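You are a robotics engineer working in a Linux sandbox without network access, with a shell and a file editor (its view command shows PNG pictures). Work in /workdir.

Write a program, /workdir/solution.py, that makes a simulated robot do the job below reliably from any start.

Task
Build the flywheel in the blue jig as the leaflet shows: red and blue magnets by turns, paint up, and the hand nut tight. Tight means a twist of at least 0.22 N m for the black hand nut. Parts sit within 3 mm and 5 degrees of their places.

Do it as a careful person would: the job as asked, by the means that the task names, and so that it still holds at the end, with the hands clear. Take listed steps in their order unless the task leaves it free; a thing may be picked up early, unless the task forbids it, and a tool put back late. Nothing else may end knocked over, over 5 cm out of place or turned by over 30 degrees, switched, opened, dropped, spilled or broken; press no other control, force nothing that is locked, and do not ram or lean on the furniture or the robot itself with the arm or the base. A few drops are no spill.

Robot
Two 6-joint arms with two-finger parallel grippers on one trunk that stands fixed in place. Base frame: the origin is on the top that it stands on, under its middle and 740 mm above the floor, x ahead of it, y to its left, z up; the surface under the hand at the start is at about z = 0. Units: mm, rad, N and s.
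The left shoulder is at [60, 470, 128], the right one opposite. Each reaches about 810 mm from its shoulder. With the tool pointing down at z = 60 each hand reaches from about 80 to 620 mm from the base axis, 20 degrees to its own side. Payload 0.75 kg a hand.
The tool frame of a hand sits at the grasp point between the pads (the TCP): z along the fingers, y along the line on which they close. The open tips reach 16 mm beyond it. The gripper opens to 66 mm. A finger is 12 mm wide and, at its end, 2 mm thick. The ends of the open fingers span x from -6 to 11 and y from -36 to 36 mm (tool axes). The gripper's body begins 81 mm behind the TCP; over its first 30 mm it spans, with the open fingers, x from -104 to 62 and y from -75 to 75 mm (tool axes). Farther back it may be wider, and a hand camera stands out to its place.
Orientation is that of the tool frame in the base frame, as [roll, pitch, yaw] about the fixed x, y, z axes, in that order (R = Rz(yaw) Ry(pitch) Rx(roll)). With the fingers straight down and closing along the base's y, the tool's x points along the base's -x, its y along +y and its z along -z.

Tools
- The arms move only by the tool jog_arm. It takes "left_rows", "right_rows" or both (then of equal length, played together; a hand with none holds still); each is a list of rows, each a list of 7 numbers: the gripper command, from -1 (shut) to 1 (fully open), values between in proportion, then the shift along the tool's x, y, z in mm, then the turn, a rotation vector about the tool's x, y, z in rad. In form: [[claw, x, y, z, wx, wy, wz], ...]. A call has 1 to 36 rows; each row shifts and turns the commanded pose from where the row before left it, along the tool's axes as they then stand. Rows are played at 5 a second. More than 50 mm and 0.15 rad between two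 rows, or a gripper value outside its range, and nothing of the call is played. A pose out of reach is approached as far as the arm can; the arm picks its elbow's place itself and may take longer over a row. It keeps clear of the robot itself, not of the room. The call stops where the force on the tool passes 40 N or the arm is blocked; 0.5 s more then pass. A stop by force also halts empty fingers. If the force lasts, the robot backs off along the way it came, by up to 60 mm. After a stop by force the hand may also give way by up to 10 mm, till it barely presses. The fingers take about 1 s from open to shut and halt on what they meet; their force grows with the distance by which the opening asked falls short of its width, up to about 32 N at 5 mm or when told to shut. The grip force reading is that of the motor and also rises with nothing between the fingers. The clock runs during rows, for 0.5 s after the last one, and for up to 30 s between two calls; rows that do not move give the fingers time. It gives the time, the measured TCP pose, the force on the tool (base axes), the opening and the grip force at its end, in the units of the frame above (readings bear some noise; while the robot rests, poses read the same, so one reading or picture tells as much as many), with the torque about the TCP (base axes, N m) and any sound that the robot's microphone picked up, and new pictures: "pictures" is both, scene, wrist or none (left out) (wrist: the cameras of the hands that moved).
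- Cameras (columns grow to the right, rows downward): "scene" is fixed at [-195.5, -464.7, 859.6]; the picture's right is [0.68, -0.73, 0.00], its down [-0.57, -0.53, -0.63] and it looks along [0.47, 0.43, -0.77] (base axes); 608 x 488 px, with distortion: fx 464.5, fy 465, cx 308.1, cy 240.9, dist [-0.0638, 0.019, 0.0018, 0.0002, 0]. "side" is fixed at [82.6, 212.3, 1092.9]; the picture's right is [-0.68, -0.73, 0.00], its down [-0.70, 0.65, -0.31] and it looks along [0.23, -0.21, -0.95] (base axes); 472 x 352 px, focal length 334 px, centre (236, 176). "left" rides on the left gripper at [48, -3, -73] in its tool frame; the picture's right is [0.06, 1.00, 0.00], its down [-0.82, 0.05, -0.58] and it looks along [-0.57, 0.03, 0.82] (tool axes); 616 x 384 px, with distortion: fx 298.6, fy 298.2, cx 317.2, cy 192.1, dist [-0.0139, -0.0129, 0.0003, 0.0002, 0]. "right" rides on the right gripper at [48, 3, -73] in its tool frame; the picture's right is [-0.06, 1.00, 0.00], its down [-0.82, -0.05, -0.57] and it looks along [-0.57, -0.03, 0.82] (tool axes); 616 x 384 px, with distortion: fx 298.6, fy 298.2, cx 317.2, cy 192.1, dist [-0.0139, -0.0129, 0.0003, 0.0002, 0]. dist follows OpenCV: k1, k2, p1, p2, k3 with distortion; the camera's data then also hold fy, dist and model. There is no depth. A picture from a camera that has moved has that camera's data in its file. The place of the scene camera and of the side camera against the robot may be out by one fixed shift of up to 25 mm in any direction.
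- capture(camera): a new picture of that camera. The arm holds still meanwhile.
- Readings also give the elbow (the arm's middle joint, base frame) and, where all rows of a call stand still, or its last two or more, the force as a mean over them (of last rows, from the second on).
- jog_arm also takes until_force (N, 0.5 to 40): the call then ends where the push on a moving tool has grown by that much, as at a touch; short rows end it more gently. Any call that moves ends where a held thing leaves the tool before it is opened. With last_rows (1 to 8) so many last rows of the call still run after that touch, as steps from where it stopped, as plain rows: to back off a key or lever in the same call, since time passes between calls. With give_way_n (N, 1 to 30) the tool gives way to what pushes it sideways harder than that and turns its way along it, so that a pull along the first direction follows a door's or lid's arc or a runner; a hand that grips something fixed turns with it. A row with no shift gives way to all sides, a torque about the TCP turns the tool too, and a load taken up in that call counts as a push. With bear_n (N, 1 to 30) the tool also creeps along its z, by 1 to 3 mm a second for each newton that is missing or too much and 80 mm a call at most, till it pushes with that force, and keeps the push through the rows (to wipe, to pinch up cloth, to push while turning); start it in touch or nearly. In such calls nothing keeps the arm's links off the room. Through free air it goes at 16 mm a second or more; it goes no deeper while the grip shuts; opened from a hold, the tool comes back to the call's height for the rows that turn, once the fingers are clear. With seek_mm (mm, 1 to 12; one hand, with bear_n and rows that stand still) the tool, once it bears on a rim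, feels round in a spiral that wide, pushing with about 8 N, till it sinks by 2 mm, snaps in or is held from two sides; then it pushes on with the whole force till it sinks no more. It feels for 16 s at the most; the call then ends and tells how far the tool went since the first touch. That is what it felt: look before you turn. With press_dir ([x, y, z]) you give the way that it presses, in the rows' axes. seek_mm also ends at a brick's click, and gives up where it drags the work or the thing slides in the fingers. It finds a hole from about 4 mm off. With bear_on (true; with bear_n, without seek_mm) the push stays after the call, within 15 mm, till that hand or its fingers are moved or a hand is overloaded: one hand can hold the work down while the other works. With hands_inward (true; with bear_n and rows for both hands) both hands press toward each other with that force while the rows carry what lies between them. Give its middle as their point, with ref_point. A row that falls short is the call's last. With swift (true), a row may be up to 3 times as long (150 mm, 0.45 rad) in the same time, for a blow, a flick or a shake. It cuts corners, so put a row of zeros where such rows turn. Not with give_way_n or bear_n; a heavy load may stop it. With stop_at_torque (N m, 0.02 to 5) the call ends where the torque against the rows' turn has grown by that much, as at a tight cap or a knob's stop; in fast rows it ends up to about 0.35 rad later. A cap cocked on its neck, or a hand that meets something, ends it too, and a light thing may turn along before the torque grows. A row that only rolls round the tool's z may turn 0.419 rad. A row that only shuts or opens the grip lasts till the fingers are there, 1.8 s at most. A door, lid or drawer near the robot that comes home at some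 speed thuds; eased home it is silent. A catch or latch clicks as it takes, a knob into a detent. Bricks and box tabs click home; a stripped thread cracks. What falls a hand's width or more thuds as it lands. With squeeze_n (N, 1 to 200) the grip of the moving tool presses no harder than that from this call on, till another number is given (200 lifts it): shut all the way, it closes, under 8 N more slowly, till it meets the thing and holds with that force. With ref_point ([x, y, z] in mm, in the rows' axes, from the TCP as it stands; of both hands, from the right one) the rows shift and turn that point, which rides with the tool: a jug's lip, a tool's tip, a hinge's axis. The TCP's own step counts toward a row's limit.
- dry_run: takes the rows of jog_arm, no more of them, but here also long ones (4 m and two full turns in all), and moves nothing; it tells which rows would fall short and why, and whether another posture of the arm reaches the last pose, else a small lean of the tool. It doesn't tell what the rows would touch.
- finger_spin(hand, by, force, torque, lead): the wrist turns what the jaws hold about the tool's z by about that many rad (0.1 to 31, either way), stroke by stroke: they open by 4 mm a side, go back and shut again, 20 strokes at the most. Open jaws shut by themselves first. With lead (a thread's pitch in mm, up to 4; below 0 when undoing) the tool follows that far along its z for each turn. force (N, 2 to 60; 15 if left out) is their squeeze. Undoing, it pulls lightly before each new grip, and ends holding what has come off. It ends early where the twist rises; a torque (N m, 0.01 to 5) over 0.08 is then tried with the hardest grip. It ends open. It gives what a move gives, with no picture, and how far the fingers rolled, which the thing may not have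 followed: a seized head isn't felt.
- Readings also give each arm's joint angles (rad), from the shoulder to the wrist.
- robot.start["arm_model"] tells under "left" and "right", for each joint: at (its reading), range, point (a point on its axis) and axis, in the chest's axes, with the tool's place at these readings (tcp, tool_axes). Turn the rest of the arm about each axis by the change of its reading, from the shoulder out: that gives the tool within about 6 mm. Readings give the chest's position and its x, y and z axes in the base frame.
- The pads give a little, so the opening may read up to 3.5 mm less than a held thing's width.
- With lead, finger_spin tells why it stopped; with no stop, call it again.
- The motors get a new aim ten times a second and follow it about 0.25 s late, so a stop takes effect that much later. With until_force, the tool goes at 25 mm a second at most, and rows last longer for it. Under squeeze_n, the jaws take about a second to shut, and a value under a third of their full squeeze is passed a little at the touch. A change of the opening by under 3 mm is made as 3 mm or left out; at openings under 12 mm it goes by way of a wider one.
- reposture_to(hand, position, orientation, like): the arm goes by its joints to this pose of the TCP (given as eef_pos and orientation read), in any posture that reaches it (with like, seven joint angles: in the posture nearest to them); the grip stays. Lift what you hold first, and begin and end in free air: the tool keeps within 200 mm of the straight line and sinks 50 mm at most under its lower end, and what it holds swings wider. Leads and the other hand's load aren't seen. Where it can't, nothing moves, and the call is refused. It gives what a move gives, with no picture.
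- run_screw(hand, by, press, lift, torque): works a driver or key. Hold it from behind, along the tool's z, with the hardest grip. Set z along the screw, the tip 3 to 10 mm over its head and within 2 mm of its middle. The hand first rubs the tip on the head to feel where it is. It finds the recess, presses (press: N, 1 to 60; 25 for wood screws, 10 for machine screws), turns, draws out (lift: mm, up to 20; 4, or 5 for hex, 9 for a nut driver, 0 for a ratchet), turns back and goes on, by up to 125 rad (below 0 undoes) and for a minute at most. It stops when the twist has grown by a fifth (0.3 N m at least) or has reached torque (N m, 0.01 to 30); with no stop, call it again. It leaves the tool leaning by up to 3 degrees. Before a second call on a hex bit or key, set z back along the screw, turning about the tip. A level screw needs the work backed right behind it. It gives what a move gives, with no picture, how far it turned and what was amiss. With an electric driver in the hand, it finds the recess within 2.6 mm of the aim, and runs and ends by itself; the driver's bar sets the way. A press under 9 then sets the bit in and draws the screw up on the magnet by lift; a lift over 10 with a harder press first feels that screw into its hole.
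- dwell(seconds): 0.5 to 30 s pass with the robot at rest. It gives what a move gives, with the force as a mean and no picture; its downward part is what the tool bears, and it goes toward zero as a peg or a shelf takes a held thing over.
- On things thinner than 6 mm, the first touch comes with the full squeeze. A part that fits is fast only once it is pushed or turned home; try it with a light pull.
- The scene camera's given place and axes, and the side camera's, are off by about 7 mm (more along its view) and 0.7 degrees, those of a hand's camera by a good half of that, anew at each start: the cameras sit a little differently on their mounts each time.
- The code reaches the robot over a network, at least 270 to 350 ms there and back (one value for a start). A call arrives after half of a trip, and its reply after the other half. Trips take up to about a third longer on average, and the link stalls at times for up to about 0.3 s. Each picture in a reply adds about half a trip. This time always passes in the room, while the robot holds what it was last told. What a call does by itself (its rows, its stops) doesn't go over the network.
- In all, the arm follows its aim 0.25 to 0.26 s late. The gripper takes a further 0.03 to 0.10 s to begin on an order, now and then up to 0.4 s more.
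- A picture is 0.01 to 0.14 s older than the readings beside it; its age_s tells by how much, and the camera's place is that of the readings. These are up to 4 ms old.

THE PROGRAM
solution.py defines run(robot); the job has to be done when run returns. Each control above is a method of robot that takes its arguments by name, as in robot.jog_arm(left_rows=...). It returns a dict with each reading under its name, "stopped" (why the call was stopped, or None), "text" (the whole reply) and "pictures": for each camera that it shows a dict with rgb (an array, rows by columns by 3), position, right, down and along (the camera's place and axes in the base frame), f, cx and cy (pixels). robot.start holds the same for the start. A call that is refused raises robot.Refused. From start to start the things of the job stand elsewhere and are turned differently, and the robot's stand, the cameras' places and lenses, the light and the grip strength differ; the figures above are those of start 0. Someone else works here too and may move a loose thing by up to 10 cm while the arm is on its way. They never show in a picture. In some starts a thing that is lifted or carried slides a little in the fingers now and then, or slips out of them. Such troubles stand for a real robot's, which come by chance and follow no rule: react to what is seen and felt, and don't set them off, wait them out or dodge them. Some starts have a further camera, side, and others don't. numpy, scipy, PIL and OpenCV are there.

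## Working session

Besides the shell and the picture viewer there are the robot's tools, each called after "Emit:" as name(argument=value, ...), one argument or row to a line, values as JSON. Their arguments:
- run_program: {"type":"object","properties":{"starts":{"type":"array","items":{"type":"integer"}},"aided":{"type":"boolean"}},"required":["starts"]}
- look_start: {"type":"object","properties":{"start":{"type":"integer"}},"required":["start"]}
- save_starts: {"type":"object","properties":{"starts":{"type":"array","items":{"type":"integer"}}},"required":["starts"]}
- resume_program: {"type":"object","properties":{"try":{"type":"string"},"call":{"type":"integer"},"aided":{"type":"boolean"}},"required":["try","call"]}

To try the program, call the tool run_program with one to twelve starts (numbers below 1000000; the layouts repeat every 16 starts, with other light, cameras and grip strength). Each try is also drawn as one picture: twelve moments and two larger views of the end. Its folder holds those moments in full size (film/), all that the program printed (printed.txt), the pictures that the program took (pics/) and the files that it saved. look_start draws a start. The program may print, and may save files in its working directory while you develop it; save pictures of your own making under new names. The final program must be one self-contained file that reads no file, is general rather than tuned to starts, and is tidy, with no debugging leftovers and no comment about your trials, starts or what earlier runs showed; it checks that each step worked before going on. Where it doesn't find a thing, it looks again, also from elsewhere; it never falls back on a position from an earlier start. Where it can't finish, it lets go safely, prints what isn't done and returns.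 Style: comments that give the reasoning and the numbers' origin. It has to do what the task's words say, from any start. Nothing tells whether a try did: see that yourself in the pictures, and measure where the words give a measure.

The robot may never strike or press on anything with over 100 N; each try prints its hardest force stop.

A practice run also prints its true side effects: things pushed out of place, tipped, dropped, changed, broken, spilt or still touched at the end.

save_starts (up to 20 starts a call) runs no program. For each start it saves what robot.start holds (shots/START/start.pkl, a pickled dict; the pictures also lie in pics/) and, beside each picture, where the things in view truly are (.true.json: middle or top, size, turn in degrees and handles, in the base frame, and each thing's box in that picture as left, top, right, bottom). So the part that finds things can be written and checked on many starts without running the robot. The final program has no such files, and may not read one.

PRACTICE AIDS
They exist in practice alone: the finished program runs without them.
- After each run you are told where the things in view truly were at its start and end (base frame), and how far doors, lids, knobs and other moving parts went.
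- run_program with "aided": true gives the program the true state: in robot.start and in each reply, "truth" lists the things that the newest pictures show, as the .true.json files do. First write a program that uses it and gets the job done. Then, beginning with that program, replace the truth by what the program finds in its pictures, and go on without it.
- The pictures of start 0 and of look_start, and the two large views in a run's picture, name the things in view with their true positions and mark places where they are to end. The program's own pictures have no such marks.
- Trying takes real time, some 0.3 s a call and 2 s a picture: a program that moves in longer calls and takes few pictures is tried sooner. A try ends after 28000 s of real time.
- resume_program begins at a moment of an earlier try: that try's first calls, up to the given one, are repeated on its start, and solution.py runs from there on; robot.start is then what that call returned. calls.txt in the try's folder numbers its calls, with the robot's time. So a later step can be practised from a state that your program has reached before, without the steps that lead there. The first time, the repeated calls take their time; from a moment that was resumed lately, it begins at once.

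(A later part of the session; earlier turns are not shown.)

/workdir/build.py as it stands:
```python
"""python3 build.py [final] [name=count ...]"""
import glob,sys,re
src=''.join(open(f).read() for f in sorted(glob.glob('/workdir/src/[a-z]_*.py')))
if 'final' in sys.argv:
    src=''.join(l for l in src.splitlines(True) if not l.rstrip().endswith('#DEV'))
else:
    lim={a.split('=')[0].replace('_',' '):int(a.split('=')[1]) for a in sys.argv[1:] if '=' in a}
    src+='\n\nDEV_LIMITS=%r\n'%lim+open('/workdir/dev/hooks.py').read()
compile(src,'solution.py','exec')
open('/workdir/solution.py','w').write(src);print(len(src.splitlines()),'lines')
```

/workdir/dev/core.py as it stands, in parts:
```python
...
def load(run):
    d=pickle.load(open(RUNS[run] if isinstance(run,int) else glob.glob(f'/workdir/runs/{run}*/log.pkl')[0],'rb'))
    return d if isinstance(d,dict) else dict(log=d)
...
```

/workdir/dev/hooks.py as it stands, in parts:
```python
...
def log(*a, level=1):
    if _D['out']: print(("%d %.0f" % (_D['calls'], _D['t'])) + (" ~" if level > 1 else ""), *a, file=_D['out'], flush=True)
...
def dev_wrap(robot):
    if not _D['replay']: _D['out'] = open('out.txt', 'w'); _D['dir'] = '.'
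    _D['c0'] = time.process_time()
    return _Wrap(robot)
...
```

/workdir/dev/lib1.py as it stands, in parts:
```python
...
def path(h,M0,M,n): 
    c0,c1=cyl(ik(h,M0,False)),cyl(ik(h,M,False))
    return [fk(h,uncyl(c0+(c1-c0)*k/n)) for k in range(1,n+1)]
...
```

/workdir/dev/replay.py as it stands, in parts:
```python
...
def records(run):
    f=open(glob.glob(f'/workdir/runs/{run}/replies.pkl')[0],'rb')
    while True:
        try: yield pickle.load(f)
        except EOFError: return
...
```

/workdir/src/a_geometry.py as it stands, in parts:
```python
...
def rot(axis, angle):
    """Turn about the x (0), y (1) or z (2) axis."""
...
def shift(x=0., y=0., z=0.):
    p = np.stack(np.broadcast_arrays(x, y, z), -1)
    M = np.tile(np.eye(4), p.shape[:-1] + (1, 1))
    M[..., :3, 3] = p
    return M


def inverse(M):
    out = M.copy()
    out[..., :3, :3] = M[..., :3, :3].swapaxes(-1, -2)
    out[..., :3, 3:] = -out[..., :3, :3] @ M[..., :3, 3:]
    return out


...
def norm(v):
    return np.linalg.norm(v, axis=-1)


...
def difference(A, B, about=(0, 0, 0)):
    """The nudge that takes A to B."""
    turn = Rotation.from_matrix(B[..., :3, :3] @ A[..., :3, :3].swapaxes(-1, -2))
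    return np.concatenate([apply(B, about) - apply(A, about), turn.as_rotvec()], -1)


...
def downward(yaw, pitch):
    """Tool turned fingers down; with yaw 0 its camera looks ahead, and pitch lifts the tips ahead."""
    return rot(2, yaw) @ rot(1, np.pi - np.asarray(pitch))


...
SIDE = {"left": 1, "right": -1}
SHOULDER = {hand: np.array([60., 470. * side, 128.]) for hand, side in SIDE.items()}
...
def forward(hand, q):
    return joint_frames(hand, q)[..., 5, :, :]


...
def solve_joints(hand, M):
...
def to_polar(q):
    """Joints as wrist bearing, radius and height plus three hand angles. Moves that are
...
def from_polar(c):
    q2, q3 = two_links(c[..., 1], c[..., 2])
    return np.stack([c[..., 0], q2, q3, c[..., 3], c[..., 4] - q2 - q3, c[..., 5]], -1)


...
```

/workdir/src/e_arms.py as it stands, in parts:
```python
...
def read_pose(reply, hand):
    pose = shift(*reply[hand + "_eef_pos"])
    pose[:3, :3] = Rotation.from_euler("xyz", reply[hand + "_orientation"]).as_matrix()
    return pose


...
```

```bash
cd /workdir/dev; export OMP_NUM_THREADS=1; cat > t.py <<'E'
from mv import *
for run,rng in (('011_start0',(39,40,41,42,43,53,54)),):
  for n,(name,kw,r) in enumerate(records(run)):
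    if n in rng:
        print(n,np.array(kw.get('right_rows'))[:5].round(2).tolist(),r['right_eef_pos'],r['right_contact_force'],r['right_moment'],[(t['centre'],t.get('tilt')) for t in r.get('truth') or [] if 'cup' in t['name']])
        if n in (41,42): print(r['text'][:1500])
E
python3 t.py; grep -h "stopped" ../runs/011_start{8,10,12}/out.txt | cut -c1-100; for s in 8 12; do python3 mv.py 011_start$s 30 70 | grep -B1 STOP; done
```

```text
39 [[-0.6, 1.02, 1.59, -2.6, -0.0, 0.0, 0.0]] [144.2, 54.0, 33.0] [-0.8, -9.7, 0.9] [0.33, -0.08, 0.02] [([128.0, 111.0, 17.0], 0)]
40 [[-1.0, 0.0, 0.0, 0.0, 0.0, 0.0, 0.0]] [143.7, 53.9, 32.7] [-1.9, -13.0, 0.6] [0.43, -0.16, 0.12] [([128.0, 112.0, 17.0], 0)]
41 [[-1.0, -6.62, 11.35, -39.3, -0.08, -0.03, -0.0], [-1.0, -2.19, 3.43, -15.53, -0.02, -0.0, -0.0], [-1.0, -0.55, 0.37, -6.96, -0.0, 0.0, -0.0], [-1.0, -0.27, 0.18, -3.48, -0.0, 0.0, -0.0], [-1.0, 0.0, 0.0, 0.0, 0.0, 0.0, 0.0]] [141.5, 58.9, 49.9] [1.9, 23.0, -20.2] [0.02, -0.14, 0.07] [([124.0, 117.0, 32.0], 2)]
time_s: 156.8
left_eef_pos: [293.4, 475.5, 196.0]
left_orientation: [-3.14, -0.014, -3.095]
left_contact_force: [2.4, 0.1, 0.0]
left_moment: [0.08, -0.03, 0.02]
left_grip_width: 65.9
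left_gripper_force: 0.2
left_joint angles: [-0.024, -0.4, 0.0, 2.079, 0.002, 1.478, 0.023]
left_elbow: [-2.1, 468.2, 428.2]
right_eef_pos: [141.5, 58.9, 49.9]
right_orientation: [3.124, 0.092, -2.897]
right_contact_force: [1.9, 23.0, -20.2]
right_moment: [0.02, -0.14, 0.07]
right_grip_width: 3.8
right_gripper_force: 31.7
right_joint angles: [1.449, 0.679, 0.0, 1.148, -0.084, 1.267, 1.225]
right_elbow: [89.2, -237.0, 324.1]
right joints allow a turn about the tool's z of: [1.745, -4.189]
chest position: [0.2, -0.2, 127.9]
chest axes: [[1.0, 0.0, 0.0], [0.0, 1.0, 0.0], [0.0, 0.0, 1.0]]
42 [[-1.0, -1.14, 0.67, -14.93, -0.0, 0.0, -0.0], [-1.0, -2.2, 1.01, -30.1, -0.0, 0.0, -0.01], [-1.0, -2.34, 1.13, -30.07, -0.0, 0.0, -0.01], [-1.0, -18.03, -6.27, -4.55, -0.0, 0.01, -0.08], [-1.0, -23.18, -10.49, 13.37, -0.01, 0.02, -0.12]] [140.0, 57.3, 66.1] [-0.4, 1.1, -1.6] [-0.53, -0.05, 0.03] [([123.0, 115.0, 47.0], 4)]
time_s: 158.5
left_eef_pos: [293.3, 475.4, 196.0]
left_orientation: [-3.14, -0.014, -3.095]
left_contact_force: [1.1, -0.5, 1.4]
left_moment: [-0.03, 0.09, 0.03]
left_grip_width: 65.9
left_gripper_force: 0.1
left_joint angles: [-0.024, -0.4, 0.0, 2.079, 0.002, 1.478, 0.023]
left_elbow: [-2.1, 468.2, 428.2]
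right_eef_pos: [140.0, 57.3, 66.1]
right_orientation: [-3.137, 0.08, -2.883]
right_contact_force: [-0.4, 1.1, -1.6]
right_moment: [-0.53, -0.05, 0.03]
right_grip_width: 3.8
right_gripper_force: 32.4
right_joint angles: [1.449, 0.675, 0.0, 1.094, -0.079, 1.349, 1.206]
right_elbow: [88.8, -238.0, 325.0]
right joints allow a turn about the tool's z of: [1.745, -4.189]
chest position: [0.2, -0.2, 127.9]
chest axes: [[1.0, 0.0, 0.0], [0.0, 1.0, 0.0], [0.0, 0.0, 1.0]]
stops so far: 1, the hardest at 40 N
stopped in row 3 (right hand): the force on the tool passed its limit at 40 N (the readings are from after the stop); the commanded pose is now the measured one
43 [[-0.73, 0.0, 0.0, 0.0, 0.0, 0.0, 0.0]] [140.0, 57.8, 65.8] [0.3, 1.8, 0.7] [-0.25, 0.15, -0.01] [([123.0, 113.0, 17.0], 0)]
53 [[-1.0, 0.0, 0.0, 0.0, 0.0, 0.0, 0.0]] [152.3, 62.1, 32.9] [-0.8, 2.8, 0.0] [0.42, -0.18, 0.1] [([122.0, 115.0, 17.0], 0)]
54 [[-1.0, -6.67, 11.58, -25.87, -0.05, -0.03, -0.0], [-1.0, -3.16, 3.51, -15.52, -0.02, -0.01, -0.0], [-1.0, -0.72, 0.49, -6.95, -0.0, 0.0, -0.0], [-1.0, -0.36, 0.24, -3.47, -0.0, 0.0, -0.0], [-1.0, 0.0, 0.0, 0.0, 0.0, 0.0, 0.0]] [152.4, 69.5, 69.2] [2.6, 4.4, -13.1] [0.1, -0.23, 0.04] [([122.0, 122.0, 53.0], 1)]
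48 172 TROUBLE the arm stopped: stopped in row 5 (left hand): the force on the tool passed its limit
45 164 TROUBLE the arm stopped: stopped in row 4 (right hand): the force on the tool passed its limi
35 135 TROUBLE the arm stopped: stopped in row 4 (right hand): the force on the tool passed its limi
47 168 TROUBLE the arm stopped: stopped in row 6 (right hand): the force on the tool passed its limi
60 202 TROUBLE the arm stopped: stopped in row 5 (right hand): the force on the tool passed its limi
73 236 TROUBLE the arm stopped: stopped in row 3 (right hand): the force on the tool passed its limi
86 270 TROUBLE the arm stopped: stopped in row 3 (right hand): the force on the tool passed its limi
98 303 TROUBLE the arm stopped: stopped in row 3 (right hand): the force on the tool passed its limi
109 334 TROUBLE the arm stopped: stopped in row 6 (right hand): the force on the tool passed its lim
121 366 TROUBLE the arm stopped: stopped in row 5 (right hand): the force on the tool passed its lim
47 l 4 dt 1.6 way [  3 -54 -76 -18  70  13] lag [ 5.3 20.3 20.7  3.4 -7.9 -0.8] q [-1.2  0.8  0.9  0.1  1.4 -0.9] F [2.1, -3.8, -7.0] 
48 l 13 dt 1.8 way [  -1  226 -362    0  132   -1] lag [   8.5  -24.4  238.3   21.6 -269.8   91.5] q [-1.2  0.4  1.5  0.1  1.1 -0.8] F [-5.1, 11.3, -0.4] STOP
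34 r 5 dt 1.9 way [  0 -19 -54  -4  54   7] lag [ 0.4 85.1 -1.5 -3.6 13.8  2.6] q [ 1.2  0.9  0.7  0.2  1.4 -0.8] F [7.2, 19.4, -16.0] 
35 r 13 dt 1.7 way [-34 -56 154 -21 -80 107] lag [  180.5   744.3 -1050.5   121.4   446.   -579.2] q [ 1.2  0.9  0.6  0.2  1.5 -0.8] F [-2.3, -5.5, -5.4] STOP
--
46 r 1 dt 1.2 way [0 0 0 0 0 0] lag [ -3.   -8.1 -24.7   4.4   1.   -0.9] q [ 1.2  0.9  0.8  0.2  1.3 -0.8] F [2.5, 5.3, 5.9] 
47 r 6 dt 2.5 way [  0 -20 -51  -3  53   7] lag [-0.5 76.  13.7  2.5 -7.  -6.3] q [ 1.2  0.9  0.8  0.2  1.4 -0.8] F [-2.6, -9.3, -3.4] STOP
--
59 r 5 dt 1.8 way [  0 -19 -53  -4  53   7] lag [  0.7  69.9  32.5   1.  -14.9   7. ] q [ 1.2  0.9  0.7  0.1  1.4 -0.8] F [9.8, 29.5, -18.7] 
60 r 14 dt 2.0 way [-35 -59 160 -20 -84 109] lag [  183.3   724.1 -1055.    110.7   461.6  -568.4] q [ 1.2  0.9  0.6  0.1  1.6 -0.8] F [-2.2, -7.4, -2.7] STOP
```

```bash
cd /workdir
cat > dev/exp12.py <<'E'

def run(robot):
    robot = dev_wrap(robot)
    st = robot.start
    cup = np.array([t['centre'] for t in st['truth'] if 'cup' in t['name']][0])
    hand = min(SIDE, key=lambda h: norm((SHOULDER[h] - cup)[:2]))
    S = dict(cmd=read_pose(st, hand), r=st, g=1.)
    S['cmd'] = shift(*S['cmd'][:3, 3] + (0, 0, 7)) @ downward(0, 0)
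    def go(T, pace=30, g=None, tag='', **kw):
        if g is not None: S['g'] = g
        a, b = to_polar(solve_joints(hand, np.array([S['cmd'], T])))
        d = difference(S['cmd'], T); n = int(max(norm(d[:3]) / pace, norm(d[3:]) / .1, abs(a - b)[0] * 550 / pace)) + 1
        P = forward(hand, from_polar(np.linspace(a, b, n + 1)))
        rows = np.c_[np.full(n, S['g']), difference(np.eye(4), inverse(P[:-1]) @ P[1:])].tolist()
        r = S['r'] = robot.jog_arm(**{hand + '_rows': rows}, **kw); S['cmd'] = T
        q = solve_joints(hand, read_pose(r, hand))
        log(tag, 'lag', ((q - solve_joints(hand, T)) * 1e3).round().astype(int), 'q', (q * 1e3).round().astype(int), 'z', r[hand + '_eef_pos'][2], 'F', r[hand + '_contact_force'], r[hand + '_moment'], r['stopped'] or '')
        if r['stopped']: S['cmd'] = read_pose(r, hand)
    v = (cup - SHOULDER[hand])[:2]; bear = np.arctan2(v[1], v[0]); R = norm(v) - 54
    def at(r, z, t=0, b=bear): return shift(*SHOULDER[hand][:2]) @ rot(2, b) @ shift(r, t, z) @ downward(np.pi / 2, 0)
    log('cup', cup, hand, R)
    go(at(R, 130), g=.3); go(at(R, 38), 15); go(at(R, 38), g=-1, tag='grip')
    for z in range(48, 120, 10): go(at(R, z), tag='lift')
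    for r in (350, 450, 510, 550):
        go(at(r, 150), 15, tag='to %d' % r)
        for z in (140, 130, 120, 110): go(at(r, z), tag=' down')
        for z in (120, 130, 140, 150, 160, 170, 180): go(at(r, z), tag=' up')
    go(at(R, 150), 15); go(at(R, 50), 10)
    for z in range(45, 15, -5): go(at(R, z), tag='set')
    for t in (2, 4, 6, 8, 12, 16, 8, 0): go(at(R, 20, t), tag='side')
    for r in (2, 4, 6, 8, 12, 16, 8, 0): go(at(R - r, 20), tag='radial')
    go(at(R, 38)); go(at(R, 38), g=-.5); go(at(R, 150))
    for r in (350, 550):
        go(at(r, 150), 15, tag='empty to %d' % r)
        for z in (140, 130, 120, 110): go(at(r, z), tag=' down')
        for z in (120, 130, 140, 150): go(at(r, z), tag=' up')
E
cat src/a_geometry.py <(sed -n '/^def read_pose/,/^    return pose/p' src/e_arms.py) dev/exp12.py dev/hooks.py > solution.py; python3 - <<'E'
import json,glob,pickle,numpy as np,sys
sys.path.insert(0,'/workdir/dev')
import core
for s in range(16):
    fs=glob.glob(f'/workdir/shots/{s}/pics/*.true.json') or glob.glob(f'/workdir/shots/{s}/*.true.json')
    for f in fs:
        d=json.load(open(f));d=d if isinstance(d,list) else d.get('things',d.get('truth'))
        c=[t for t in d if 'cup' in t['name']]
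        if c: p=np.array(c[0]['centre']);print(s,p,[round(np.hypot(*(p-core.SHOULDER[h])[:2])) for h in core.SIDE]);break
E
```

```text
0 [128. 111.  17.] [365, 585]
1 [177.  27.  17.] [458, 511]
2 [218. -15.  17.] [510, 482]
3 [230. 255.  17.] [274, 745]
4 [191. 214.  17.] [288, 696]
5 [234. 205.  17.] [317, 697]
6 [208.   8.  17.] [485, 500]
7 [156. 230.  17.] [258, 707]
8 [212. 193.  17.] [316, 680]
9 [381. 333.  17.] [349, 865]
10 [257.  54.  17.] [460, 560]
11 [232.  56.  17.] [448, 553]
12 [266. 132.  17.] [396, 636]
13 [406. 137.  17.] [480, 699]
14 [ 166. -101.   17.] [581, 384]
15 [ 67. 144.  17.] [326, 614]
```

Emit:
run_program(
  starts=[0,12,14],
  aided=true,
)

```text
start 0: the program ran to its end; ended at 118 s after 104 calls; force stops 2, the hardest at 40 N; side effects: none; picture: runs/012_start0/film.png
truly, at the start (base frame, mm): flywheel cup middle [128.0, 111.0, 17.0], turned -151.0 degrees; flywheel hub middle [367.0, 200.0, 12.0], turned -51.0 degrees; steel rivet middle [104.0, -267.0, 11.0], turned 154.0 degrees; steel rivet middle [246.0, -328.0, 11.0], turned 41.0 degrees; steel rivet middle [503.0, -369.0, 11.0], turned -135.0 degrees; steel rivet middle [498.0, -237.0, 11.0], turned 97.0 degrees; steel rivet middle [386.0, -385.0, 11.0], turned -64.0 degrees; steel rivet middle [217.0, -385.0, 11.0], turned 83.0 degrees; magnet cage middle [338.0, 350.0, 13.0], turned -63.0 degrees; red magnet middle [122.0, -22.0, 12.0], turned 180.0 degrees; blue magnet middle [181.0, -236.0, 12.0], turned -100.0 degrees; red magnet middle [309.0, -152.0, 17.0], turned 0.0 degrees; blue magnet middle [302.0, -251.0, 12.0], turned -17.0 degrees; red magnet middle [224.0, -99.0, 12.0], turned 100.0 degrees; blue magnet middle [351.0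, -208.0, 17.0], turned 0.0 degrees; red magnet middle [393.0, -152.0, 17.0], turned 0.0 degrees
truly, at the end (base frame, mm): flywheel cup middle [124.0, 110.0, 23.0], turned -154.0 degrees; flywheel hub middle [367.0, 200.0, 12.0], turned -51.0 degrees; steel rivet middle [104.0, -267.0, 11.0], turned 154.0 degrees; steel rivet middle [246.0, -328.0, 11.0], turned 41.0 degrees; steel rivet middle [503.0, -369.0, 11.0], turned -135.0 degrees; steel rivet middle [498.0, -237.0, 11.0], turned 97.0 degrees; steel rivet middle [386.0, -385.0, 11.0], turned -64.0 degrees; steel rivet middle [217.0, -385.0, 11.0], turned 83.0 degrees; magnet cage middle [338.0, 350.0, 13.0], turned -63.0 degrees; blue magnet middle [181.0, -236.0, 12.0], turned -100.0 degrees; red magnet middle [309.0, -152.0, 17.0], turned 0.0 degrees; blue magnet middle [302.0, -251.0, 12.0], turned -17.0 degrees; red magnet middle [227.0, -87.0, 4.0], turned 66.0 degrees; blue magnet middle [351.0, -208.0, 17.0], turned 0.0 degrees; red magnet middle [393.0, -152.0, 17.0], turned 0.0 degrees; blue magnet middle [476.0, -204.0, 12.0], turned -76.0 degrees

start 12: the program ran to its end; ended at 116 s after 104 calls; force stops 2, the hardest at 40 N; side effects: none; picture: runs/012_start12/film.png
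truly, at the start (base frame, mm): flywheel cup middle [266.0, 132.0, 17.0], turned 135.0 degrees; flywheel hub middle [175.0, -30.0, 12.0], turned -164.0 degrees; steel rivet middle [468.0, -263.0, 11.0], turned 29.0 degrees; steel rivet middle [344.0, -547.0, 11.0], turned 179.0 degrees; steel rivet middle [110.0, -238.0, 11.0], turned 126.0 degrees; steel rivet middle [205.0, -335.0, 11.0], turned 5.0 degrees; steel rivet middle [159.0, -361.0, 11.0], turned 124.0 degrees; magnet cage middle [355.0, 325.0, 13.0], turned 12.0 degrees; red magnet middle [171.0, -101.0, 12.0], turned -59.0 degrees; blue magnet middle [267.0, -308.0, 17.0], turned 0.0 degrees; red magnet middle [176.0, -171.0, 12.0], turned -48.0 degrees; blue magnet middle [309.0, -308.0, 17.0], turned 0.0 degrees; red magnet middle [351.0, -252.0, 17.0], turned 0.0 degrees; blue magnet middle [351.0, -308.0, 17.0], turned 0.0 degrees; red magnet middle [386.0, -210.0, 12.0], turned -51.0 degrees; blue magnet middle [393.0, -308.0, 17.0], turned 0.0 degrees
truly, at the end (base frame, mm): flywheel cup middle [260.0, 133.0, 17.0], turned 130.0 degrees; flywheel hub middle [175.0, -30.0, 12.0], turned -164.0 degrees; steel rivet middle [468.0, -263.0, 11.0], turned 29.0 degrees; steel rivet middle [344.0, -547.0, 11.0], turned 179.0 degrees; steel rivet middle [110.0, -238.0, 11.0], turned 126.0 degrees; steel rivet middle [205.0, -335.0, 11.0], turned 5.0 degrees; steel rivet middle [159.0, -361.0, 11.0], turned 124.0 degrees; magnet cage middle [355.0, 325.0, 13.0], turned 12.0 degrees; red magnet middle [171.0, -101.0, 12.0], turned -59.0 degrees; blue magnet middle [267.0, -308.0, 17.0], turned 0.0 degrees; red magnet middle [176.0, -171.0, 12.0], turned -48.0 degrees; blue magnet middle [309.0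, -308.0, 17.0], turned 0.0 degrees; red magnet middle [351.0, -252.0, 17.0], turned 0.0 degrees; blue magnet middle [351.0, -308.0, 17.0], turned 0.0 degrees; red magnet middle [386.0, -210.0, 12.0], turned -51.0 degrees; blue magnet middle [393.0, -308.0, 17.0], turned 0.0 degrees

start 14: the program ran to its end; ended at 131 s after 104 calls; force stops 0; side effects: none; picture: runs/012_start14/film.png
truly, at the start (base frame, mm): flywheel cup middle [166.0, -101.0, 17.0], turned 172.0 degrees; flywheel hub middle [323.0, 131.0, 12.0], turned 166.0 degrees; steel rivet middle [387.0, -298.0, 4.0], turned -9.0 degrees; steel rivet middle [141.0, -218.0, 11.0], turned -59.0 degrees; steel rivet middle [251.0, -239.0, 16.0], turned 34.0 degrees; steel rivet middle [231.0, -416.0, 11.0], turned 55.0 degrees; steel rivet middle [391.0, -150.0, 11.0], turned 40.0 degrees; steel rivet middle [466.0, -24.0, 11.0], turned 74.0 degrees; magnet cage middle [161.0, 127.0, 13.0], turned -94.0 degrees; red magnet middle [267.0, -202.0, 17.0], turned 0.0 degrees; blue magnet middle [186.0, -367.0, 12.0], turned 153.0 degrees; red magnet middle [309.0, -202.0, 17.0], turned 0.0 degrees; blue magnet middle [309.0, -258.0, 17.0], turned 0.0 degrees; red magnet middle [351.0, -202.0, 17.0], turned 0.0 degrees; blue magnet middle [340.0, -312.0, 12.0], turned -125.0 degrees; red magnet middle [463.0, -245.0, 12.0], turned -114.0 degrees
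truly, at the end (base frame, mm): flywheel cup middle [187.0, 22.0, 24.0], turned 173.0 degrees; flywheel hub middle [323.0, 131.0, 12.0], turned 166.0 degrees; steel rivet middle [141.0, -218.0, 11.0], turned -59.0 degrees; steel rivet middle [251.0, -239.0, 16.0], turned 34.0 degrees; steel rivet middle [231.0, -416.0, 11.0], turned 55.0 degrees; steel rivet middle [466.0, -24.0, 11.0], turned 74.0 degrees; magnet cage middle [157.0, 131.0, 13.0], turned -97.0 degrees; red magnet middle [267.0, -202.0, 17.0], turned 0.0 degrees; blue magnet middle [186.0, -367.0, 12.0], turned 153.0 degrees; red magnet middle [309.0, -202.0, 17.0], turned 0.0 degrees; blue magnet middle [309.0, -258.0, 17.0], turned 0.0 degrees; red magnet middle [351.0, -202.0, 17.0], turned 0.0 degrees; blue magnet middle [340.0, -312.0, 12.0], turned -125.0 degrees; red magnet middle [463.0, -245.0, 12.0], turned -114.0 degrees; blue magnet middle [458.0, -330.0, 12.0], turned 102.0 degrees; magnet liner middle [487.0, 227.0, 8.0], turned -117.0 degrees
```

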